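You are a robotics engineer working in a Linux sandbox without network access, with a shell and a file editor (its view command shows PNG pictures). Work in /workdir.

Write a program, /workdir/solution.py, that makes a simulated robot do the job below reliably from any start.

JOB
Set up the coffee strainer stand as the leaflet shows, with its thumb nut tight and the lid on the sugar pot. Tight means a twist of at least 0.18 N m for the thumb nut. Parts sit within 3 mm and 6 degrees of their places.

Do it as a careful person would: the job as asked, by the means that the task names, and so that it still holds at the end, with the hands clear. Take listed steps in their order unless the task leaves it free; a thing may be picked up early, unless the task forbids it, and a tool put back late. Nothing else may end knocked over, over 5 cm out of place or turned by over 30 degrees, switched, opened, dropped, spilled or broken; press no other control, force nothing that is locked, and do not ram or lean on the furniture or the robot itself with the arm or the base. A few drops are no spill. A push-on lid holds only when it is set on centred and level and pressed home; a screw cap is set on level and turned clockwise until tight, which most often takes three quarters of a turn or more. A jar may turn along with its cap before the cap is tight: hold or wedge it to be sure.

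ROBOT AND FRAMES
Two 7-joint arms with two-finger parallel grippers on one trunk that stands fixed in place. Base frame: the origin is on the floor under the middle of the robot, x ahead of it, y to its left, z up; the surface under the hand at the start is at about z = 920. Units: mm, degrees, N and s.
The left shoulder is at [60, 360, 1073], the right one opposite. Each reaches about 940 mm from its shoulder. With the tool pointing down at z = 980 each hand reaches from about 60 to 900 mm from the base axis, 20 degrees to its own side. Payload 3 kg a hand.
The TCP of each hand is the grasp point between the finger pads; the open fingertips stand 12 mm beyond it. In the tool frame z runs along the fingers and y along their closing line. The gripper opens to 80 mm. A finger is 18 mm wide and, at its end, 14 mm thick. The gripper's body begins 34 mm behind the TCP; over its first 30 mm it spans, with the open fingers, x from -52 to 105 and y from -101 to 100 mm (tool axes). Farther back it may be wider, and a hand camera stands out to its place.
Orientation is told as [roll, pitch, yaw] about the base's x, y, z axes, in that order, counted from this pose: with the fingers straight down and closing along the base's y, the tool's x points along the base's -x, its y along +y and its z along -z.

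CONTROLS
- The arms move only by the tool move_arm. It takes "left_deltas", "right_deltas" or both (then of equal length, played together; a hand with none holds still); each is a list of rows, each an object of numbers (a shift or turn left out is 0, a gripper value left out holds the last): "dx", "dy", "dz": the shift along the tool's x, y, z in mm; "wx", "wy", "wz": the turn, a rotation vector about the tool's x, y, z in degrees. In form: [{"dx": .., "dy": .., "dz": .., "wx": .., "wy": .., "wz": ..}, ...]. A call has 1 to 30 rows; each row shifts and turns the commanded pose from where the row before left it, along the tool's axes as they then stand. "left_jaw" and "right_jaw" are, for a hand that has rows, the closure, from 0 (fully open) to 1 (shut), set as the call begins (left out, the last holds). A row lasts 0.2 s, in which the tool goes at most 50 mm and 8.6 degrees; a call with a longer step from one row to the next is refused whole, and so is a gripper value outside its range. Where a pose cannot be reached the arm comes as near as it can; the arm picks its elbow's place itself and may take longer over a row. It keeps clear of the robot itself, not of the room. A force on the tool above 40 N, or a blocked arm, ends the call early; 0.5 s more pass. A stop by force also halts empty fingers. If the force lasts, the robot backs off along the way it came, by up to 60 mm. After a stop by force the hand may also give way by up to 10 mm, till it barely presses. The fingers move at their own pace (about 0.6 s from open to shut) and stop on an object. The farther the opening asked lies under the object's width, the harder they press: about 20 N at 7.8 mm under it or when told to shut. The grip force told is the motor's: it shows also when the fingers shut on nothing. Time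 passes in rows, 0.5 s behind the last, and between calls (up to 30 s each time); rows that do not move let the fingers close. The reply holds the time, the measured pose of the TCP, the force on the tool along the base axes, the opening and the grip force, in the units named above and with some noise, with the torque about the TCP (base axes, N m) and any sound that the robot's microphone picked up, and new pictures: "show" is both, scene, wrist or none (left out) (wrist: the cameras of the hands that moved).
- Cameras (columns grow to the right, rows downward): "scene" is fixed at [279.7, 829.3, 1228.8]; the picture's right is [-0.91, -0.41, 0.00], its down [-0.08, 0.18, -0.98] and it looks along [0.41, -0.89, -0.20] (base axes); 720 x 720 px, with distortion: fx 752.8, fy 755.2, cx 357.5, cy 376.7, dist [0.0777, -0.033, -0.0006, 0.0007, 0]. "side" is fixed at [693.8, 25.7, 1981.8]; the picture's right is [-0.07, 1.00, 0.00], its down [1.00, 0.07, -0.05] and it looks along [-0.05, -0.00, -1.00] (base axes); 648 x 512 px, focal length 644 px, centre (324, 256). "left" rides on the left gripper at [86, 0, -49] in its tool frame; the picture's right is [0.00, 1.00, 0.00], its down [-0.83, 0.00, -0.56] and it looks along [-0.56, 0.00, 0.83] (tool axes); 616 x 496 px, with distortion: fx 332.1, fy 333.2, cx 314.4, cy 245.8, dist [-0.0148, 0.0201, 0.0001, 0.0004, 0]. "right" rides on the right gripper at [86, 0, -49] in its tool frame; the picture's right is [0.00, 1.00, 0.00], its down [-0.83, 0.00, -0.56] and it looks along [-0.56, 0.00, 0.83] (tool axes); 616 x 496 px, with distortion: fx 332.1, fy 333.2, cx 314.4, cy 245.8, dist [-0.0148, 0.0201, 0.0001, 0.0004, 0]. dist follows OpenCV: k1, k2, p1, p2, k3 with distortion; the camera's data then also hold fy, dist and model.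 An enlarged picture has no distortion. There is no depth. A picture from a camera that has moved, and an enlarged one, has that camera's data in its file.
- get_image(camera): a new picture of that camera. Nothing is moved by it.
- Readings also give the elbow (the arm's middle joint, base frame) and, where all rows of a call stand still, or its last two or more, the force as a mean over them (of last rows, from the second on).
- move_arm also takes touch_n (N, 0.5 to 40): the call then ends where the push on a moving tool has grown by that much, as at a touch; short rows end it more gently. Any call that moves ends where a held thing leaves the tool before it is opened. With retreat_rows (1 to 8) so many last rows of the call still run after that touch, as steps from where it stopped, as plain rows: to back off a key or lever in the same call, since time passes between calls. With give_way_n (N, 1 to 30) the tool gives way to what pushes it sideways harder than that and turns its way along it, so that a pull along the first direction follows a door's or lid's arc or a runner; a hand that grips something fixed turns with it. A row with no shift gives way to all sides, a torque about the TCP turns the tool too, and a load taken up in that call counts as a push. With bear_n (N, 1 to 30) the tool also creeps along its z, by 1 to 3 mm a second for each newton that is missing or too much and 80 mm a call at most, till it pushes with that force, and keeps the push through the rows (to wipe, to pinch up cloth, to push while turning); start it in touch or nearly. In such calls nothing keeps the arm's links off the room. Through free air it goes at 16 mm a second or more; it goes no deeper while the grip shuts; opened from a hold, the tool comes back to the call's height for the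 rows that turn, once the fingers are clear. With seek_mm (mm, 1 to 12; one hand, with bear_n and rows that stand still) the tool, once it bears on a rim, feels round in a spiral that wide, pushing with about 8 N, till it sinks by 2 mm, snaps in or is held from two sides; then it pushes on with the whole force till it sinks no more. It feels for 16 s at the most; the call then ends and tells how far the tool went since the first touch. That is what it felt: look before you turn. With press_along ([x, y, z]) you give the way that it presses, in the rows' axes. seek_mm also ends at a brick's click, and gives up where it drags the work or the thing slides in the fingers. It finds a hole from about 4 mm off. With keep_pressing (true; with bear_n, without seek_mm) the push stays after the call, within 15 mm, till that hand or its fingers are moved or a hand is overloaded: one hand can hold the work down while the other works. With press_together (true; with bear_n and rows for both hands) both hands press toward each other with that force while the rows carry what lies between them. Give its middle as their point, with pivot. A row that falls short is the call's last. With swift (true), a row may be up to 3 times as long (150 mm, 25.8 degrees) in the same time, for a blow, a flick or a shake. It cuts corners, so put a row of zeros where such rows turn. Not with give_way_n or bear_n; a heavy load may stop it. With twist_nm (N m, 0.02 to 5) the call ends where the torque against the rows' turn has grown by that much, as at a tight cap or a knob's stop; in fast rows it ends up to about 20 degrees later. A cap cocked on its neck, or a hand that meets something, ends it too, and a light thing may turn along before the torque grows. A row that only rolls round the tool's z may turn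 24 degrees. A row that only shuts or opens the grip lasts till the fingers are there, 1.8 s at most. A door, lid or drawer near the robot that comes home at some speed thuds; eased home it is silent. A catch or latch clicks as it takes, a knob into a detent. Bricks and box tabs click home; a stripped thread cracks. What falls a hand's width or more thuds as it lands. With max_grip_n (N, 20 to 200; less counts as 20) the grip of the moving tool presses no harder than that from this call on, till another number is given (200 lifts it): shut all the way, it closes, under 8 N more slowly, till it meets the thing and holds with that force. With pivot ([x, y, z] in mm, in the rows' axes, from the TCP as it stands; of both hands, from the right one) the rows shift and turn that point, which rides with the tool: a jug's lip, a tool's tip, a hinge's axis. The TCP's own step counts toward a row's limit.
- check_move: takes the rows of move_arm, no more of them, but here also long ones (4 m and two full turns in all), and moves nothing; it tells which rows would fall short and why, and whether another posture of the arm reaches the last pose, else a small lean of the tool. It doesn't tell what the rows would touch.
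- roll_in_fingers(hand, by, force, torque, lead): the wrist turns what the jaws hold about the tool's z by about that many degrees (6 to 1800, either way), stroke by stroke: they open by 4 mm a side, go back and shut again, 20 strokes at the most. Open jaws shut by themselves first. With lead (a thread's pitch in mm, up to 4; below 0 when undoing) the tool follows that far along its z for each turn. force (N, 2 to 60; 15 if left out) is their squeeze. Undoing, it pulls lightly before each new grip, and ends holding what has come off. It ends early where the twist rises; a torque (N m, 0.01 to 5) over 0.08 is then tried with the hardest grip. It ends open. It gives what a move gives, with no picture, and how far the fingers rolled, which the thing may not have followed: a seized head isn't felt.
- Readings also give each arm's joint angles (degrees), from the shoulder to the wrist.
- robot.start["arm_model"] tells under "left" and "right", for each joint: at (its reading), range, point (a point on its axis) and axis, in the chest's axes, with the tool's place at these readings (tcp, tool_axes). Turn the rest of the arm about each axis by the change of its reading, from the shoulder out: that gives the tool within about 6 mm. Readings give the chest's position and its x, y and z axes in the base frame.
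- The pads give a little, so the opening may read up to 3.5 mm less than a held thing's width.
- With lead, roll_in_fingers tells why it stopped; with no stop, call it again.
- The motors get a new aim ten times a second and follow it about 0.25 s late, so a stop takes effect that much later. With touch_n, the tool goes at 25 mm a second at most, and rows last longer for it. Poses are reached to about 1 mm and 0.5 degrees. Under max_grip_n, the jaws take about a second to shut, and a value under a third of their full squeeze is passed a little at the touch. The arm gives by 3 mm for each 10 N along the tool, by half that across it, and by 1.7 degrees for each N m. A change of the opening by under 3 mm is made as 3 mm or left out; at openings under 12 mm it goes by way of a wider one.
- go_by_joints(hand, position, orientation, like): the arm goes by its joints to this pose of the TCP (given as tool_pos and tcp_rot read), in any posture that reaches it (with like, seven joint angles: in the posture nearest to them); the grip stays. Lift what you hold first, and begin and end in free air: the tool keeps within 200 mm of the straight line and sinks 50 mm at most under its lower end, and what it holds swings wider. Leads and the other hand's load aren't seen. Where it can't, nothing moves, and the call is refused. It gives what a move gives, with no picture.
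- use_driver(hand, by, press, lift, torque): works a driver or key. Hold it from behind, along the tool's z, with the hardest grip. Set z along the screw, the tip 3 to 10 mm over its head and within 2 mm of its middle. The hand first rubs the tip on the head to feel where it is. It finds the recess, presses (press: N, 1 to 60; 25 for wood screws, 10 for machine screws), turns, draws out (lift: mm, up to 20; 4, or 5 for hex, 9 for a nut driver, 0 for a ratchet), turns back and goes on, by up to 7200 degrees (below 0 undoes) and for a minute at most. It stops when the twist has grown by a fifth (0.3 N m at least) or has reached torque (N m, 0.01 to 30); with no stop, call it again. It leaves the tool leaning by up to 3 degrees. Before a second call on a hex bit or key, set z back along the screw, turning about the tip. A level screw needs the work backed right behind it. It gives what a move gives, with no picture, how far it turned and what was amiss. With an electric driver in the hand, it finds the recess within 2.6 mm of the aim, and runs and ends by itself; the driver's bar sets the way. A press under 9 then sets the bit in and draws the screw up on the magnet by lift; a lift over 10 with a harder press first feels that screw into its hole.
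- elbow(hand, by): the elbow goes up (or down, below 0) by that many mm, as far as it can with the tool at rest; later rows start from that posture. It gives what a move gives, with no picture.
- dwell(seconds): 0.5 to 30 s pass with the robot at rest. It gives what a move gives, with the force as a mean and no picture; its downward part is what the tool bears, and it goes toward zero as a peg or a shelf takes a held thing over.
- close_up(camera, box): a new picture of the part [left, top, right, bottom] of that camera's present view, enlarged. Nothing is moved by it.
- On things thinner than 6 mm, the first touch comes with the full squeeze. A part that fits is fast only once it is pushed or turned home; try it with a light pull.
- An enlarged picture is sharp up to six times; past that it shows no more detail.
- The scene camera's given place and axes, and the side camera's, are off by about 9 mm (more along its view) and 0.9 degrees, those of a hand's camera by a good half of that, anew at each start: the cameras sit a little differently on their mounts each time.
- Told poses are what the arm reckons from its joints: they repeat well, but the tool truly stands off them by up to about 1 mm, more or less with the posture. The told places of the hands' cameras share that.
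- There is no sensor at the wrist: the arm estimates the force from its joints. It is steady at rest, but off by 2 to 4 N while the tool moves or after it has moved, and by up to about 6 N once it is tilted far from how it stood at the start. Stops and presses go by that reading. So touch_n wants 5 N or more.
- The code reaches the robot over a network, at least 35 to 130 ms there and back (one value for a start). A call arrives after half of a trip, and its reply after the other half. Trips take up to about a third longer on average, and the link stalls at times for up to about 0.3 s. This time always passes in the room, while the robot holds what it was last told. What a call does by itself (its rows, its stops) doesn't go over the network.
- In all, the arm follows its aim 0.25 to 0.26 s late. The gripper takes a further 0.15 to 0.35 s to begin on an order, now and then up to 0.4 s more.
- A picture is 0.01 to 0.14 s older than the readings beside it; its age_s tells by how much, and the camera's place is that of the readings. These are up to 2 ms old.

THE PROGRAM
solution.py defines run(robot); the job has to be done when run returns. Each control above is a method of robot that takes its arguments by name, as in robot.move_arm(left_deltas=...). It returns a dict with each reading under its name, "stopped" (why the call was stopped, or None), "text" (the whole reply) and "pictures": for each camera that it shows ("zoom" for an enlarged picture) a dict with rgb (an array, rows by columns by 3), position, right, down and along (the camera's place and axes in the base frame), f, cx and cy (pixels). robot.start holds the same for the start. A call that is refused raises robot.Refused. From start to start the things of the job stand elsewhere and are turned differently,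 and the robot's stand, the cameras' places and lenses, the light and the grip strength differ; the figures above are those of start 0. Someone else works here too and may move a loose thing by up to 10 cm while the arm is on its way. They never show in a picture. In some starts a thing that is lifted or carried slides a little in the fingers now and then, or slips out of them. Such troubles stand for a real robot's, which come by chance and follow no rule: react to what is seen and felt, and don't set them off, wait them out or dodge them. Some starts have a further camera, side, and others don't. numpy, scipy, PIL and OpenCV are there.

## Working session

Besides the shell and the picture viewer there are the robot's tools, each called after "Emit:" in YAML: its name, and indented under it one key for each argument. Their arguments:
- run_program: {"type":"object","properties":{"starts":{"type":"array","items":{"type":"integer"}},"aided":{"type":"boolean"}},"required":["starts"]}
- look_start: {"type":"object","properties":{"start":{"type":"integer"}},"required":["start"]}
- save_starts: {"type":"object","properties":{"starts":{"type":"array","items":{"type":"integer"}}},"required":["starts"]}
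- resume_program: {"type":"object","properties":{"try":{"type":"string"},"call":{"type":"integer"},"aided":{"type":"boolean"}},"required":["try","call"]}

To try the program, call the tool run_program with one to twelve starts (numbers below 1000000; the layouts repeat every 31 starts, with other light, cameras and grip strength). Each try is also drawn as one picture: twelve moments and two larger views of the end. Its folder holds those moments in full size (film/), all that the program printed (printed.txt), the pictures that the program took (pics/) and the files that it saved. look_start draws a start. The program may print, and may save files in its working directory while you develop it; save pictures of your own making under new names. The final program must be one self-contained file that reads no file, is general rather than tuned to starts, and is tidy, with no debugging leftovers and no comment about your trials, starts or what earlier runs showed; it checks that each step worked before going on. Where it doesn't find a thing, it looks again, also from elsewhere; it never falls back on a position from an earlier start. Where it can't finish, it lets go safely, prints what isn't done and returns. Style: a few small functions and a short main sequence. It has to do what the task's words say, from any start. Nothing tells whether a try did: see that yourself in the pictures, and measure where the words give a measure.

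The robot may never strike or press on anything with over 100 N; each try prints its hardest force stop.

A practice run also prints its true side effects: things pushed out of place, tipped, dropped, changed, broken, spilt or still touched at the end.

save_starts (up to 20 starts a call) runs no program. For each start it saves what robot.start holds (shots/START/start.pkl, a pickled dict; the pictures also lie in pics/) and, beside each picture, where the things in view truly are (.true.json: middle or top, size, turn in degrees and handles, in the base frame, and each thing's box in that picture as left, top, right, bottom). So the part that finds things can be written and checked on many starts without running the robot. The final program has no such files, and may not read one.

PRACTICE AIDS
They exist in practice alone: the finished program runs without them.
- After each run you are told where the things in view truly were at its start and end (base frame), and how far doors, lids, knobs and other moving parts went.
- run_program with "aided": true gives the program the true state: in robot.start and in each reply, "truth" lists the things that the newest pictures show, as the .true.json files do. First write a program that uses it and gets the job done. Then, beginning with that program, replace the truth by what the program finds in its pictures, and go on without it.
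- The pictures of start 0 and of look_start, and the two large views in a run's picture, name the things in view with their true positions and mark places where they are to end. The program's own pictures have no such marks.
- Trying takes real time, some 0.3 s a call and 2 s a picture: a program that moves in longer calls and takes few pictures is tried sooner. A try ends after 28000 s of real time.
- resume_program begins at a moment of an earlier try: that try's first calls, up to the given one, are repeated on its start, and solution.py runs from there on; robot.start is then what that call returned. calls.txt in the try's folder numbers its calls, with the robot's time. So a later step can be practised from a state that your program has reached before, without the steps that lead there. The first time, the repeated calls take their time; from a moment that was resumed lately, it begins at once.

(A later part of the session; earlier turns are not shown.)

```bash
cd /workdir; ls; ls dev runs; cat dev/base.py; cat dev/vis0.py
```

```text
dev
pics
runs
shots
solution.py
start0
dev:
base.py
cal0.pkl
cal1.pkl
col.py
e1.py
e2.py
e3.py
e4.py
e5.py
meas1.py
meas2.py
meas3.py
mont.py
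summ.py
vis0.py

runs:
003_start0
004_start0
005_start0
006_start0
007_start0
008_start0
009_start0
010_start0
011_start0
012_start0
013_start0
014_start0
015_start0
import numpy as np, cv2, time, os, pickle
from scipy.spatial.transform import Rotation as Rot
R0=np.diag([-1.,1,-1])
def rot(rpy): return Rot.from_euler('xyz',rpy,degrees=True).as_matrix()@R0
def Rz(a): return Rot.from_euler('z',a,degrees=True).as_matrix()
def Ry(a): return Rot.from_euler('y',a,degrees=True).as_matrix()
def Rx(a): return Rot.from_euler('x',a,degrees=True).as_matrix()
class B:
    def __init__(s,robot): s.r=robot; s.st=robot.start
    def pose(s,h): return np.array(s.st[h+'_tool_pos']),rot(s.st[h+'_tcp_rot'])
    def rows(s,h,p,R,step=45,ang=8):
        p0,Ra=s.pose(h); p=np.array(p,float)
        rv=Rot.from_matrix(Ra.T@R).as_rotvec()
        n=int(max(np.linalg.norm(p-p0)/step,np.degrees(np.linalg.norm(rv))/ang,0))+1
        rows=[]
        for i in range(n):
            Ri=Ra@Rot.from_rotvec(rv*i/n).as_matrix()
            d=Ri.T@(p-p0)/n; w=np.degrees(rv)/n
            rows.append(dict(dx=d[0],dy=d[1],dz=d[2],wx=w[0],wy=w[1],wz=w[2]))
        return rows
    def go(s,h,p,R=None,step=45,ang=8,jaw=None,**kw):
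        if R is None: R=s.pose(h)[1]
        if jaw is not None: kw[h+'_jaw']=jaw
        s.st=s.r.move_arm(**{h+'_deltas':s.rows(h,p,R,step,ang)},**kw)
        s.say(h,'go %s'%np.round(p,1))
        return s.st
    def say(s,h,t=''):
        st=s.st
        print(t,'->',h,st[h+'_tool_pos'],st[h+'_tcp_rot'],'F',st[h+'_wrist_force'],'T',st[h+'_wrist_torque'],'gap',st[h+'_finger_gap'],st[h+'_finger_force'],'q',st[h+'_joint angles'],'t',st['time_s'],st['stopped'] or '')
    def cam_at(s,h,target,dist,yaw,elev):
        # camera looks at target from dist, azimuth yaw, elev = angle of view below horizontal
        R=Rz(yaw)@Ry(elev-55.8)@R0
        along=R@np.array([-.562,0,.827])
        p=np.array(target)-dist*along-R@np.array([86,0,-49.])
        return p,R
def proj(c,P):
    d=np.atleast_2d(P)-c['position']; x=d@c['right']/(d@c['along']); y=d@c['down']/(d@c['along'])
    return np.stack([c['cx']+c['f']*x,c['cy']+c.get('fy',c['f'])*y],-1)
def zoom(b,h,P,size,name):
    c=b.st['pictures'][h]; u=proj(c,np.array(P,float))[0]; d=(np.array(P)-c['position'])@c['along']
    w=max(size*c['f']/d/2,52); hh=w*496/616
    x=np.clip(u[0],w,616-w); y=np.clip(u[1],hh,496-hh)
    r=b.r.close_up(camera=h,box=[int(x-w),int(y-hh),int(x+w),int(y+hh)])
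    z=r['pictures']['zoom']; 
    rec=dict(z,hand=h,tool=(r.get(h+'_tool_pos',b.st[h+'_tool_pos']),r.get(h+'_tcp_rot',b.st[h+'_tcp_rot'])),wide=c)
    pickle.dump(rec,open(name+'.pkl','wb'))
    return r
def pose(p=(0,0,0),yaw=0,pitch=0,roll=0):
    T=np.eye(4); T[:3,:3]=Rot.from_euler('xyz',[roll,pitch,yaw],degrees=True).as_matrix(); T[:3,3]=p; return T
DOWN=np.diag([-1.,1,-1,1]); inv=np.linalg.inv
def up(T,d): return pose((0,0,d))@T
def goT(b,h,T,**kw): return b.go(h,T[:3,3],T[:3,:3],**kw)
def fine(b,h,T):
    for i in range(3):
        goT(b,h,T)
        if np.linalg.norm(b.pose(h)[0]-T[:3,3])<.4: break
def extra(st):
    keys=('time_s','tool_pos','tcp_rot','wrist_','finger_','joint','elbow','chest','mean force')
    for l in st['text'].split('\n'):
        if not any(k in l.split(':')[0] for k in keys): print('   >>',l)
def still(b,h,n=2,**kw):
    b.st=b.r.move_arm(**{h+'_deltas':[{}]*n},**kw); b.say(h,'still %s'%kw); extra(b.st); return b.st
def truth(b,names):
    for t in b.st.get('truth',[]):
        if any(n in t['name'] for n in names): print('   TRUTH',{k:v for k,v in t.items() if k not in('box','size')})
def tool(b,h):
    T=np.eye(4); T[:3,3],T[:3,:3]=b.pose(h); return T
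BASE=pose((678.6,56.0,920.3),-96.75)
import numpy as np, cv2
from scipy.spatial.transform import Rotation as Rot
from scipy.ndimage import map_coordinates, gaussian_filter1d
from scipy.optimize import least_squares
R0=np.diag([-1.,1,-1])
def pose(p=(0,0,0),yaw=0,pitch=0,roll=0):
    T=np.eye(4); T[:3,:3]=Rot.from_euler('xyz',[roll,pitch,yaw],degrees=True).as_matrix(); T[:3,3]=p; return T
def twist(v):
    T=np.eye(4); T[:3,:3]=Rot.from_rotvec(np.radians(v[3:6])).as_matrix(); T[:3,3]=v[:3]; return T
inv=np.linalg.inv
def apply(T,P): return P@T[:3,:3].T+T[:3,3]
class Loft:
    """rounded rectangle swept from z0 to z1"""
    def __init__(s,z0,z1,r,r1=None,half=(0,0),at=(0,0),cut=False,T=None,ends=(1,1)):
        s.z=(z0,z1); s.r=(r,r if r1 is None else r1); s.half=np.array(half,float); s.cut=cut; s.ends=ends
        s.T=(np.eye(4) if T is None else T)@pose((*at,0)); s.Ti=inv(s.T)
    def dist(s,P):
        P=apply(s.Ti,P); q=np.abs(P[...,:2])-s.half; z=P[...,2]
        d=np.linalg.norm(np.maximum(q,0),axis=-1)+np.minimum(q.max(-1),0)-np.interp(z,s.z,s.r)
        e=np.maximum(s.z[0]-z,z-s.z[1])
        return np.hypot(np.maximum(d,0),np.maximum(e,0))+np.minimum(np.maximum(d,e),0)
    def outline(s,n=12):
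        core=[];nor=[]
        for k,sg in enumerate(((1,1),(-1,1),(-1,-1),(1,-1))):
            c=s.half*sg; a=k*np.pi/2
            if max(s.r)>2:
                for t in (np.arange(n)+.5)/n: core.append(c); nor.append(a+t*np.pi/2)
            c2=s.half*((-1,1),(-1,-1),(1,-1),(1,1))[k]
            if np.abs(c2-c).max()>0:
                for t in np.linspace(.08,.92,n): core.append(c+(c2-c)*t); nor.append(a+np.pi/2)
        return np.array(core),np.stack([np.cos(nor),np.sin(nor)],1)
    def edges(s,eye,n=12):
        """points, tangents, probes (that must be in air)"""
        core,nor=s.outline(n); P=[];Tn=[];A=[];Bp=[]; sg=-1 if s.cut else 1
        for e,up in ((0,-1),(1,1)):
            if not s.ends[e]: continue
            p=np.c_[core+nor*s.r[e],np.full(len(core),s.z[e])]; n3=np.c_[nor,np.zeros(len(nor))]*sg
            P.append(p); Tn.append(np.c_[-nor[:,1],nor[:,0],np.zeros(len(nor))])
            A.append(p+.7*n3-[0,0,.3*up]); Bp.append(p-.3*n3+[0,0,.7*up])
        if not s.cut:
            eye=apply(s.Ti,eye); t=np.linspace(.1,.9,n)[:,None]; slope=(s.r[1]-s.r[0])/(s.z[1]-s.z[0])
            for sg2 in {(a*s.half[0],b*s.half[1]) for a in (1,-1) for b in (1,-1)} if False else ([(a*s.half[0],b*s.half[1]) for a in (1,-1) for b in (1,-1)] if s.half.max()>0 else [(0,0)]):
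                c=np.array(sg2); v=eye[:2]-c
                if max(s.r)>2:
                    k=(s.r[0]+slope*(eye[2]-s.z[0]))/np.linalg.norm(v)
                    if abs(k)>=1: continue
                    angs=np.arctan2(v[1],v[0])+np.arccos(k)*np.array([1,-1])
                else: angs=[np.arctan2(np.sign(c[1]),np.sign(c[0]))]
                for a in angs:
                    m=np.array([np.cos(a),np.sin(a)])
                    lo=np.r_[c+m*s.r[0],s.z[0]]; hi=np.r_[c+m*s.r[1],s.z[1]]
                    p=lo+(hi-lo)*t; P.append(p); Tn.append(np.tile((hi-lo)/np.linalg.norm(hi-lo),(n,1)))
                    A.append(p+.7*np.r_[m,0]); Bp.append(p+.7*np.r_[m,0])
        if not P: return [np.zeros((0,3))]*4
        return apply(s.T,np.vstack(P)),np.vstack(Tn)@s.T[:3,:3].T,apply(s.T,np.vstack(A)),apply(s.T,np.vstack(Bp))
def sdf(shape,P):
    d=np.full(P.shape[:-1],1e9)
    for l in shape: d=np.maximum(d,-l.dist(P)) if l.cut else np.minimum(d,l.dist(P))
    return d
def edges(shape,eye,n=12):
    E=[l.edges(eye,n) for l in shape]
    return [np.vstack([e[k] for e in E]) for k in range(4)]
def visible(shape,eye,P,A,Bp):
    ok=(sdf(shape,A)>.1)&(sdf(shape,Bp)>.1)&(np.abs(sdf(shape,P))<.3)
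    ray=eye-P; ray/=np.linalg.norm(ray,axis=1)[:,None]
    t=np.r_[np.arange(1,20,1.),np.arange(20,130,2.5)]
    return ok&(sdf(shape,P[:,None]+ray[:,None]*t[None,:,None]).min(1)>-.15)
class View:
    def __init__(s,c,hand=None):
        s.c=c; s.hand=hand; s.rgb=c['rgb']
        T=np.eye(4); A=np.c_[c['right'],c['down'],c['along']]; T[:3,:3]=Rot.from_matrix(A).as_matrix(); T[:3,3]=c['position']; s.T=T
        s.f=np.array([c['f'],c.get('fy',c['f'])]); s.cc=np.array([c['cx'],c['cy']]); s.dist=np.array(c.get('dist',[0]*5),float)
        lab=cv2.cvtColor(c['rgb'].astype(np.float32)/255,cv2.COLOR_RGB2Lab); s.feat=lab*np.array([1,1.5,1.5],np.float32)
    def px(s,Pc):
        x=Pc[:,:2]/Pc[:,2:]; r2=(x**2).sum(1)[:,None]; k1,k2,p1,p2,k3=s.dist
        xy=x[:,:1]*x[:,1:]
        x=x*(1+k1*r2+k2*r2**2)+np.c_[2*p1*xy+p2*(r2+2*x[:,:1]**2),2*p2*xy+p1*(r2+2*x[:,1:]**2)]
        return x*s.f+s.cc
    def match(s,Pc,Tc,R):
        u=s.px(Pc); t=s.px(Pc+Tc*.1)-u; t/=np.linalg.norm(t,axis=1)[:,None]+1e-9; n=np.c_[-t[:,1],t[:,0]]
        k=np.arange(-R-2,R+2.01,.5)
        prof=0
        for o in (-1,0,1):
            q=(u[:,None]+n[:,None]*k[None,:,None]+o*t[:,None]).astype(np.float32)
            prof=prof+cv2.remap(s.feat,q[...,0],q[...,1],cv2.INTER_LINEAR,borderMode=cv2.BORDER_REPLICATE)/3
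        g=np.linalg.norm(gaussian_filter1d(prof,1.5,axis=1,order=1),axis=2)*2
        peak=np.zeros_like(g,bool); peak[:,1:-1]=(g[:,1:-1]>=g[:,:-2])&(g[:,1:-1]>g[:,2:])
        sc=np.where(peak&(np.abs(k)<=R),g*np.exp(-.5*(k/(.7*R))**2),0); j=np.clip(sc.argmax(1),1,len(k)-2); i=np.arange(len(u))
        a,b,c=g[i,j-1],g[i,j],g[i,j+1]; off=k[j]+.5*np.clip(.5*(a-c)/np.minimum(a-2*b+c,-1e-6),-.5,.5)
        H,W=s.rgb.shape[:2]; ok=(u[:,0]>3)&(u[:,0]<W-4)&(u[:,1]>3)&(u[:,1]<H-4)&(Pc[:,2]>20)&(sc.max(1)>1.2)
        return u+n*off[:,None],n,ok,b
def fitdims(make,x0,views,cams,objs,Rs,free,prior=None):
    """make(x)->shape ; cams(x,view)->camera pose; objs(x)->pose. x dict"""
    x=dict(x0)
    for R in Rs:
        M=[]
        for v in views:
            C=inv(cams(x,v))@objs(x); eye=inv(C)[:3,3]; sh=make(x)
            P,Tn,A,Bp=edges(sh,eye,16); vis=visible(sh,eye,P,A,Bp)
            scale=v.f[0]/C[2,3]
            q,n,ok,g=v.match(apply(C,P),Tn@C[:3,:3].T,max(2.5,R*scale))
            M.append((v,eye,vis&ok,q,n,scale,len(P)))
        def res(z):
            y=dict(x,**dict(zip(free,z))); sh=make(y); out=[]
            for v,eye,m,q,n,scale,N in M:
                P=edges(sh,eye,16)[0]
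                if len(P)!=N: out.append(np.zeros(m.sum())); continue
                out.append(((v.px(apply(inv(cams(y,v))@objs(y),P[m]))-q[m])*n[m]).sum(1)/scale)
            out.append([.01*(y[k]-x0[k]) for k in free])
            return np.concatenate(out)
        r=least_squares(res,[x[k] for k in free],loss='cauchy',f_scale=max(.15,R/4),diff_step=None,max_nfev=12)
        x.update(zip(free,r.x))
    return x,M,np.median(np.abs(r.fun))
def draw(x,make,cams,objs,v):
    im=v.rgb[...,::-1].copy(); C=inv(cams(x,v))@objs(x); eye=inv(C)[:3,3]; sh=make(x)
    P,Tn,A,Bp=edges(sh,eye,16); vis=visible(sh,eye,P,A,Bp)
    for u in v.px(apply(C,P[vis])): cv2.circle(im,(int(u[0]*16),int(u[1]*16)),16,(0,255,0),-1,cv2.LINE_AA,4)
    return im
```

```bash
cd /workdir; cat dev/summ.py; python3 dev/summ.py; cat dev/mont.py
```

```text
import pickle, json, glob
for i in range(31):
    s=pickle.load(open(f'shots/{i}/start.pkl','rb'))
    T={}
    for f in glob.glob(f'shots/{i}/pics/*.true.json'):
        for t in json.load(open(f))['things']: T[t['name']]=t
    print(i, list(s['pictures']), s['left_tool_pos'], s['right_tool_pos'], s['left_tcp_rot'], s['chest position'], s['pictures']['scene']['position'])
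    print('   ', '; '.join(f"{n.split()[-1][:5]} {t['centre'][0]:.0f},{t['centre'][1]:.0f},{t['foot_top_z'][0]:.0f} y{t['yaw']:.0f}" for n,t in sorted(T.items())))
0 ['scene', 'right', 'left', 'side'] [510.1, 184.1, 1259.4] [501.0, -218.2, 1171.5] [0.0, 0.0, 0.0] [-0.0, 0.2, 1072.9] [ 279.7  829.3 1228.8]
    strai 750,-218,932 y-81; beake 745,-184,920 y-121; mug 595,323,920 y-33; arm 464,3,920 y-136; base 678,56,920 y-97; post 568,24,920 y90; pot 536,-123,920 y-123; lid 594,-292,920 y-23; nut 517,157,920 y-8
1 ['scene', 'right', 'left', 'side'] [504.3, 183.5, 1268.2] [555.0, -233.5, 1192.1] [0.0, 0.0, 0.0] [-0.1, -0.1, 1073.0] [ 178.9  850.9 1237.9]
    strai 687,-208,932 y-35; beake 659,-188,920 y-75; mug 501,375,920 y102; arm 752,260,920 y174; base 724,19,920 y-90; post 544,-2,920 y74; pot 592,178,920 y160; lid 424,-119,920 y123; nut 403,206,920 y-97
2 ['scene', 'right', 'left', 'side'] [559.6, 217.6, 1198.9] [617.3, -219.5, 1202.5] [0.0, 0.0, 0.0] [-0.2, 0.0, 1072.9] [  31.3 1053.  1535.7]
    strai 678,-220,932 y-61; beake 661,-189,920 y-101; mug 519,322,920 y-152; arm 684,249,920 y170; base 720,8,920 y-92; post 564,52,920 y93; pot 501,144,920 y-111; lid 441,-76,920 y130; nut 498,35,920 y153
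3 ['scene', 'right', 'left', 'side'] [570.7, 250.8, 1242.5] [570.3, -186.7, 1246.4] [0.0, 0.0, -0.1] [0.0, 0.0, 1073.1] [ 303.  -923.8 1745.4]
    strai 729,-175,932 y-28; beake 698,-159,920 y-68; mug 578,265,920 y9; arm 718,272,920 y52; base 689,74,920 y-93; post 565,2,920 y84; pot 492,65,920 y120; lid 564,-235,920 y5; nut 572,135,920 y51
4 ['scene', 'right', 'left', 'side'] [567.9, 279.0, 1197.6] [502.2, -272.3, 1220.3] [0.0, 0.1, -0.1] [-0.0, -0.2, 1072.8] [1389.   645.2 1740. ]
    strai 747,-200,932 y-73; beake 737,-167,920 y-113; mug 633,201,920 y-135; arm 762,220,920 y-180; base 741,28,920 y-89; post 623,-48,920 y79; pot 543,0,920 y27; lid 479,-75,920 y-85; nut 515,244,920 y-57
5 ['scene', 'right', 'left', 'side'] [635.0, 257.0, 1209.8] [597.8, -168.6, 1204.9] [0.0, 0.0, 0.0] [0.0, -0.0, 1073.0] [1363.6  257.4 2112.2]
    strai 730,-200,932 y-17; beake 697,-190,920 y-57; mug 562,241,920 y-179; arm 790,278,920 y171; base 744,80,920 y-92; post 628,64,920 y80; pot 547,-211,920 y91; lid 538,-51,920 y-43; nut 911,374,920 y-58
6 ['scene', 'right', 'left', 'side'] [533.0, 142.2, 1173.7] [556.4, -226.1, 1263.8] [0.0, 0.0, 0.0] [-0.1, -0.1, 1072.9] [ 162.4  629.2 1428.3]
    strai 783,-162,932 y-59; beake 765,-132,920 y-99; mug 496,84,920 y106; arm 515,239,920 y103; base 738,57,920 y-101; post 614,35,920 y89; pot 636,-157,920 y-80; lid 583,-287,920 y-94; nut 725,211,920 y97
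7 ['scene', 'right', 'left', 'side'] [640.6, 278.3, 1259.4] [634.2, -239.6, 1262.5] [0.0, 0.0, 0.0] [-0.0, -0.1, 1073.0] [1028.3  129.6 1756.1]
    leafl 944,60,920 y-84; strai 694,-217,932 y-54; beake 673,-189,920 y-94; mug 526,346,920 y-113; arm 641,244,920 y-165; base 722,11,920 y-83; post 564,23,920 y75; pot 557,-295,920 y144; lid 438,-101,920 y-65; nut 461,37,920 y-118
8 ['scene', 'right', 'left', 'side'] [554.3, 283.4, 1224.3] [617.4, -200.8, 1195.3] [0.0, 0.0, 0.0] [0.0, -0.2, 1072.9] [ 292.4 1205.3 1548.3]
    strai 776,-89,932 y-77; beake 769,-55,920 y-117; mug 628,285,920 y-36; arm 851,377,920 y-163; base 817,119,920 y-91; post 694,100,920 y79; pot 574,174,920 y-152; lid 758,-227,920 y-136; nut 623,50,920 y122
9 ['scene', 'right', 'left', 'side'] [618.1, 231.5, 1235.1] [494.8, -150.5, 1171.5] [0.0, 0.0, 0.0] [-0.1, -0.2, 1073.0] [  13.5  685.4 1274.5]
    strai 696,-200,932 y-77; beake 689,-166,920 y-117; mug 465,296,920 y105; arm 613,267,920 y-145; base 704,33,920 y-92; post 598,54,920 y87; pot 552,-187,920 y166; lid 486,-17,920 y-75; nut 457,118,920 y22
10 ['scene', 'right', 'left', 'side'] [559.3, 218.8, 1270.5] [531.8, -156.1, 1196.8] [0.0, 0.0, 0.0] [0.0, -0.0, 1072.8] [ 333.4  875.9 1262.7]
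    strai 797,-154,932 y-72; beake 787,-121,920 y-112; mug 653,351,920 y127; arm 776,316,920 y180; base 762,73,920 y-93; post 649,124,920 y89; pot 509,12,920 y1; lid 526,-116,920 y93; nut 552,118,920 y16
11 ['scene', 'right', 'left', 'side'] [501.3, 207.3, 1257.3] [608.2, -327.0, 1179.3] [0.0, 0.0, 0.0] [-0.2, -0.1, 1073.0] [1326.5 -452.9 1935. ]
    strai 758,-207,932 y-80; beake 752,-173,920 y-120; mug 560,208,920 y10; arm 456,38,920 y-106; base 708,14,920 y-85; post 575,59,920 y95; pot 471,-161,920 y-156; lid 620,-196,920 y35; nut 733,180,920 y-66
12 ['scene', 'right', 'left', 'side'] [537.3, 275.5, 1259.5] [476.4, -267.0, 1202.3] [-0.1, 0.0, -0.1] [0.1, 0.0, 1073.1] [ 140.7  728.1 1230. ]
    strai 733,-200,932 y-77; beake 725,-166,920 y-117; mug 706,338,920 y64; arm 814,281,920 y173; base 780,25,920 y-84; post 656,34,920 y94; pot 568,-77,920 y-118; lid 617,-249,920 y-121; nut 677,218,920 y12
13 ['scene', 'right', 'left', 'side'] [594.6, 217.5, 1190.7] [627.1, -219.9, 1239.8] [0.0, 0.0, 0.0] [0.1, 0.0, 1072.8] [  -5.8  627.5 1295.2]
    leafl 939,25,920 y-89; strai 745,-214,932 y-37; beake 718,-193,920 y-77; mug 625,316,920 y-71; arm 770,318,920 y-90; base 696,12,920 y-97; post 523,-9,920 y69; pot 423,-3,920 y155; lid 614,-230,920 y163; nut 543,250,920 y-73
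14 ['scene', 'right', 'left', 'side'] [621.4, 286.0, 1256.9] [622.4, -228.8, 1230.6] [0.0, 0.0, 0.1] [0.0, 0.1, 1073.0] [ 110.7 1098.9 1548.7]
    strai 768,-142,932 y-38; beake 741,-120,920 y-78; mug 546,19,920 y-116; arm 762,325,920 y-107; base 729,96,920 y-99; post 618,74,920 y90; pot 594,-208,920 y-154; lid 647,-70,920 y177; nut 620,314,920 y57
15 ['scene', 'right', 'left', 'side'] [597.9, 242.4, 1234.2] [578.2, -196.4, 1193.8] [0.0, 0.0, 0.0] [-0.1, 0.2, 1073.1] [ 195.1  777.7 1575.2]
    strai 698,-136,932 y-60; beake 680,-106,920 y-100; mug 517,6,920 y-80; arm 698,426,920 y-9; base 754,87,920 y-93; post 592,46,920 y98; pot 704,-291,920 y116; lid 493,-91,920 y-89; nut 583,372,920 y130
16 ['scene', 'right', 'left', 'side'] [533.1, 222.5, 1171.3] [554.7, -267.4, 1216.3] [0.0, 0.0, 0.0] [0.1, 0.1, 1072.9] [1061.1  497.5 1607.9]
    leafl 945,124,920 y-93; strai 679,-237,932 y-83; beake 675,-203,920 y-123; mug 495,233,920 y64; arm 659,265,920 y164; base 684,32,920 y-90; post 563,-48,920 y100; pot 411,-47,920 y137; lid 491,-75,920 y-176; nut 793,105,920 y75
17 ['scene', 'right', 'left', 'side'] [569.7, 238.9, 1230.6] [545.7, -177.8, 1173.3] [0.0, 0.1, 0.0] [0.1, -0.1, 1073.2] [  24.4  995.8 1516.1]
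    strai 684,-125,932 y-40; beake 657,-103,920 y-80; mug 644,284,920 y-27; arm 799,299,920 y161; base 749,86,920 y-85; post 599,112,920 y91; pot 508,-90,920 y86; lid 782,-290,920 y41; nut 551,-4,920 y71
18 ['scene', 'right', 'left', 'side'] [622.9, 179.7, 1171.0] [602.1, -215.6, 1200.0] [0.0, 0.0, -0.1] [-0.0, -0.1, 1073.1] [ 189.7  796.6 1234.6]
    leafl 929,-18,920 y-93; strai 727,-207,932 y-52; beake 706,-180,920 y-92; mug 552,188,920 y-134; arm 685,256,920 y173; base 726,10,920 y-88; post 586,-10,920 y110; pot 441,22,920 y10; lid 438,-158,920 y34; nut 457,111,920 y-54
19 ['scene', 'right', 'left', 'side'] [613.6, 331.5, 1265.3] [521.7, -172.5, 1254.4] [0.0, 0.1, 0.0] [-0.1, -0.1, 1073.2] [  -6.6  669.2 1294.1]
    strai 775,-138,932 y-30; beake 745,-121,920 y-70; mug 489,152,920 y-141; arm 699,311,920 y68; base 748,89,920 y-106; post 618,74,920 y90; pot 473,-107,920 y92; lid 646,-165,920 y-76; nut 529,52,920 y144
20 ['scene', 'right', 'left', 'side'] [468.3, 255.2, 1199.8] [557.2, -143.7, 1259.5] [0.0, 0.0, 0.0] [-0.1, -0.2, 1073.0] [-404.6 1246.6 1621.3]
    strai 763,-92,932 y-15; beake 730,-83,920 y-55; mug 515,205,920 y-174; arm 757,322,920 y-5; base 724,113,920 y-95; post 605,56,920 y85; pot 721,-225,920 y-27; lid 574,-146,920 y87; nut 660,282,920 y161
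21 ['scene', 'right', 'left', 'side'] [481.9, 252.7, 1264.4] [646.2, -263.3, 1221.3] [0.0, 0.0, 0.0] [0.0, 0.1, 1073.1] [  88.1  790.7 1311.7]
    strai 723,-192,932 y-22; beake 691,-179,920 y-62; mug 524,264,920 y71; arm 663,243,920 y148; base 670,18,920 y-94; post 529,-21,920 y94; pot 598,-234,920 y170; lid 405,-85,920 y109; nut 639,406,920 y33
22 ['scene', 'right', 'left', 'side'] [562.1, 166.4, 1262.2] [507.3, -218.5, 1207.4] [0.0, 0.0, 0.0] [0.0, 0.0, 1073.0] [ 313.6  885.9 1257.1]
    strai 724,-243,932 y-26; beake 693,-227,920 y-66; mug 501,277,920 y-133; arm 746,300,920 y-152; base 713,52,920 y-91; post 591,37,920 y76; pot 545,-118,920 y124; lid 553,-243,920 y-56; nut 517,-6,920 y152
23 ['scene', 'right', 'left', 'side'] [605.1, 253.3, 1272.3] [574.1, -262.9, 1220.5] [0.0, 0.0, 0.0] [-0.0, -0.0, 1073.0] [ 300.2  823.2 1245.4]
    strai 722,-216,932 y-54; beake 702,-188,920 y-94; mug 618,262,920 y-66; arm 741,249,920 y-8; base 720,17,920 y-83; post 587,-23,920 y89; pot 588,-322,920 y-97; lid 451,-139,920 y-142; nut 506,-72,920 y-176
24 ['scene', 'right', 'left', 'side'] [597.8, 225.2, 1262.2] [597.4, -256.3, 1178.9] [0.0, 0.0, 0.0] [-0.1, -0.0, 1073.0] [ 286.8  803.  1278.6]
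    strai 698,-218,932 y-73; beake 688,-185,920 y-113; mug 610,183,920 y-167; arm 739,254,920 y164; base 691,5,920 y-91; post 538,-26,920 y85; pot 460,-8,920 y-124; lid 544,-190,920 y-85; nut 525,160,920 y40
25 ['scene', 'right', 'left', 'side'] [627.0, 302.6, 1197.6] [556.4, -213.5, 1179.0] [0.0, 0.0, 0.0] [-0.1, 0.1, 1073.1] [  243.5 -1312.   1886.3]
    strai 781,-197,932 y-28; beake 750,-181,920 y-68; mug 658,293,920 y11; arm 773,242,920 y-179; base 747,16,920 y-77; post 611,20,920 y94; pot 535,-96,920 y65; lid 503,-186,920 y-155; nut 630,180,920 y-70
26 ['scene', 'right', 'left', 'side'] [621.1, 236.2, 1266.6] [457.0, -163.0, 1266.9] [0.0, 0.0, 0.0] [0.1, 0.0, 1072.9] [1025.5  -89.3 1807.9]
    strai 717,-224,932 y-63; beake 702,-194,920 y-103; mug 673,376,920 y-51; arm 751,238,920 y-163; base 718,13,920 y-89; post 582,31,920 y88; pot 558,-279,920 y41; lid 441,-65,920 y64; nut 438,27,920 y-116
27 ['scene', 'right', 'left', 'side'] [482.4, 213.1, 1242.6] [609.2, -254.6, 1222.9] [0.0, 0.0, 0.0] [-0.0, 0.0, 1073.1] [ 223.8  825.1 1228.7]
    strai 718,-228,932 y-81; beake 713,-194,920 y-121; mug 526,341,920 y170; arm 727,233,920 y162; base 700,21,920 y-87; post 554,70,920 y88; pot 573,-293,920 y71; lid 492,-78,920 y-108; nut 721,355,920 y61
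28 ['scene', 'right', 'left', 'side'] [580.3, 375.7, 1242.3] [472.9, -106.8, 1233.8] [0.0, 0.0, 0.0] [0.0, -0.0, 1073.1] [  29.7 1494.7 1637.4]
    strai 859,-120,932 y-68; mug 693,330,920 y70; arm 856,353,920 y-171; base 808,131,920 y-97; post 689,89,920 y91; pot 711,-188,920 y144; lid 608,-129,920 y-98; nut 557,284,920 y164
29 ['scene', 'right', 'left', 'side'] [531.5, 210.2, 1228.9] [609.2, -286.8, 1256.5] [0.0, 0.0, 0.0] [-0.0, -0.1, 1073.0] [ 249.6  716.5 1583.3]
    strai 720,-181,932 y-48; beake 697,-155,920 y-88; mug 500,259,920 y173; arm 713,314,920 y-66; base 687,19,920 y-89; post 570,-34,920 y80; pot 562,-186,920 y64; lid 704,-298,920 y0; nut 427,14,920 y144
30 ['scene', 'right', 'left', 'side'] [530.6, 253.3, 1174.8] [473.7, -228.7, 1254.4] [0.0, 0.0, 0.0] [0.0, -0.0, 1073.0] [1062.2 -233.2 1764.3]
    strai 757,-210,932 y-50; beake 735,-183,920 y-90; mug 626,262,920 y-88; arm 738,262,920 y-150; base 771,28,920 y-84; post 636,50,920 y78; pot 562,-126,920 y-87; lid 459,-133,920 y154; nut 530,136,920 y-71
import sys, cv2, numpy as np
def mont(files, out, cols=3, w=None):
    ims=[cv2.imread(f) if isinstance(f,str) else f for f in files]
    if w: ims=[cv2.resize(i,(w,int(i.shape[0]*w/i.shape[1])),interpolation=cv2.INTER_AREA) for i in ims]
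    H=max(i.shape[0] for i in ims); W=max(i.shape[1] for i in ims)
    rows=(len(ims)+cols-1)//cols
    M=np.zeros((rows*H,cols*W,3),np.uint8)
    for k,i in enumerate(ims):
        M[(k//cols)*H:(k//cols)*H+i.shape[0],(k%cols)*W:(k%cols)*W+i.shape[1]]=i
    cv2.imwrite(out,M)
if __name__=='__main__':
    mont(sys.argv[4:],sys.argv[1],int(sys.argv[2]),int(sys.argv[3]) or None)
```

```bash
cd /workdir; python3 dev/mont.py dev/m.png 2 600 start0/pics/000_scene.png start0/pics/000_side.png start0/pics/000_left.png start0/pics/000_right.png; cat dev/meas3.py | head -80; cat dev/meas1.py | head -60
```

```text
import sys,glob,pickle,json; sys.path.insert(0,'dev')
from vis0 import *
from mont import mont
np.set_printoptions(suppress=True,linewidth=150)
Z={f.split('/')[-1][:-4]:pickle.load(open(f,'rb')) for f in sorted(glob.glob('runs/005_start0/*.pkl'))}
cal=pickle.load(open('dev/cal1.pkl','rb'))
cams=lambda x,v: v.T@twist([cal[v.hand[0]+str(k)] for k in range(6)])
flat=lambda x: pose((x['X'],x['Y'],x['Z']),x.get('yaw',0))
X90=pose(pitch=90)
out=[]
def do(key,make,x,objs=flat,fixed=(),Rs=(2,1.5,1,.7,.5)):
    if len(sys.argv)>1 and key not in sys.argv: return
    V=[View(z,z['hand']) for n,z in Z.items() if key in n]
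    x,M,e=fitdims(make,x,V,cams,objs,[4,3,2],[k for k in ('X','Y','yaw') if k in x])
    x,M,e=fitdims(make,x,V,cams,objs,Rs,[k for k in x if k not in fixed]); print(key,round(e,3),{k:round(float(v),2) for k,v in x.items()})
    out.extend(draw(x,make,cams,objs,v) for v in V[-2:])
do('post',lambda x:[Loft(0,x['z1'],0,half=(x['a'],x['a'])),Loft(x['z1'],x['z2'],0,half=(x['b'],x['b'])),Loft(x['z2'],x['z3'],0,half=(x['c'],x['c'])),Loft(x['z3'],x['z4'],x['r'])],
   dict(X=568,Y=116,Z=931.3,yaw=-90,z1=21,z2=156,z3=169,z4=184,a=8,b=11,c=7,r=3),lambda x:flat(x)@X90)
do('ring',lambda x:[Loft(0,x['t'],x['R']),Loft(0,x['t'],0,half=(x['w'],(x['e']-20)/2),at=(0,(x['e']+20)/2)),Loft(0,x['t'],x['r'],cut=True),Loft(0,x['t'],0,half=(x['h'],x['h']),at=(0,x['d']),cut=True)],
   dict(X=447,Y=20,Z=920.3,yaw=-136,t=14,R=40,r=28,w=15,e=88,h=7.3,d=71),fixed=('Z',))
do('nut',lambda x:[Loft(0,x['z1'],x['rb']),Loft(x['z1'],x['z2'],x['R']),Loft(x['z2'],x['z3'],x['R'],x['R2'],ends=(0,1)),Loft(0,x['z3'],x['r'],cut=True)],
   dict(X=517,Y=157,Z=920.3,z1=4,z2=15,z3=16,rb=9,R=13.2,R2=12.3,r=3.3),fixed=('Z',),Rs=(1,.7,.5,.3))
do('mug',lambda x:[Loft(0,x['h'],x['R']),Loft(4,x['h'],x['r'],cut=True,ends=(0,1)),Loft(x['z1'],x['z2'],x['hr'],at=(x['hx'],0),ends=(0,0)),
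   Loft(28,42,x['hr'],T=pose((0,0,x['z3']),pitch=90),ends=(0,0)),Loft(28,42,x['hr'],T=pose((0,0,x['z4']),pitch=90),ends=(0,0))],
   dict(X=585.4,Y=329,Z=920.3,yaw=-33,h=58,R=28,r=25.5,z1=20,z2=44,hr=3,hx=48,z3=14,z4=50),fixed=('Z','z1','z2'))
do('pot',lambda x:[Loft(0,x['h'],x['R']),Loft(x['s'],x['h'],x['r'],cut=True,ends=(0,1))],dict(X=536,Y=-123,Z=920.3,h=46,R=25,r=21,s=30),fixed=('Z','s'))
do('lid',lambda x:[Loft(0,x['z1'],x['p0'],x['p1']),Loft(x['z1'],x['z2'],x['R']),Loft(x['z2'],x['z3'],x['R'],x['k'],ends=(0,0)),Loft(x['z3'],x['z4'],x['k']),Loft(x['z4'],x['z5'],x['k'],x['k2'],ends=(0,1))],
   dict(X=594,Y=-292,Z=920.3,z1=6,z2=9,z3=13,z4=27,z5=29,p0=19,p1=20.5,R=25,k=7,k2=5),fixed=('Z','z3'),Rs=(1.5,1,.7,.5))
do('str',lambda x:[Loft(0,x['t'],x['R']),Loft(0,x['t'],x['r'],cut=True,ends=(0,1)),Loft(x['x1'],x['x2'],x['hr'],T=pose((0,0,x['hz']),pitch=90))],
   dict(X=745,Y=-184,Z=990.3,yaw=-81,t=2,R=34,r=25,x1=50,x2=103,hr=5.5,hz=11.5))
mont([cv2.rotate(i,cv2.ROTATE_180) for i in out],'dev/m.png',5,380)
import sys,glob,pickle; sys.path.insert(0,'dev')
from vis0 import *
from mont import mont
Z={f.split('/')[-1][:-4]:pickle.load(open(f,'rb')) for f in sorted(glob.glob('runs/005_start0/*.pkl'))}
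def make(x): return [Loft(0,28,x['cr'],half=(x['L']-x['cr'],x['W']-x['cr']),ends=(0,1)),Loft(24,28,x['ra'],at=(x['x1'],x['y1']),cut=True,ends=(0,1)),Loft(24,28,x['rb'],at=(x['x2'],x['y2']),cut=True,ends=(0,1)),Loft(6,28,0,half=(x['h'],x['h']),at=(x['x3'],x['y3']),cut=True,ends=(0,1))]
x=dict(L=105,W=70,cr=12,ra=30,x1=-42,y1=-22,rb=27,x2=56,y2=-20,h=8.3,x3=-42,y3=46,X=678,Y=56,Z=920,yaw=-97)
for h in 'lr':
    for k in range(6): x[h+str(k)]=0
cams=lambda x,v: v.T@twist([x[v.hand[0]+str(k)] for k in range(6)])
objs=lambda x: pose((x['X'],x['Y'],x['Z']),x['yaw'])
V=[View(z['wide'],z['hand']) for n,z in Z.items() if 'base' in n]
cal=[h+str(k) for h in 'lr' for k in range(6)]
x,M,e=fitdims(make,x,V,cams,objs,[10,8,6,4],['X','Y','yaw','x1','y1','x2','y2','x3','y3']+cal); print(e)
x,M,e=fitdims(make,x,V,cams,objs,[4,3,2,1,1],list(x)); print(e,{k:round(v,2) for k,v in x.items()})
V2=[View(z,z['hand']) for n,z in Z.items() if 'base' in n or 'hole' in n]
x2,M,e=fitdims(make,x,V2,cams,objs,[2,1,1],list(x)); print(e,{k:round(v,2) for k,v in x2.items()})
pickle.dump((x,x2),open('dev/cal0.pkl','wb'))
mont([draw(x,make,cams,objs,v) for v in V[:2]],'dev/m.png',2)
```

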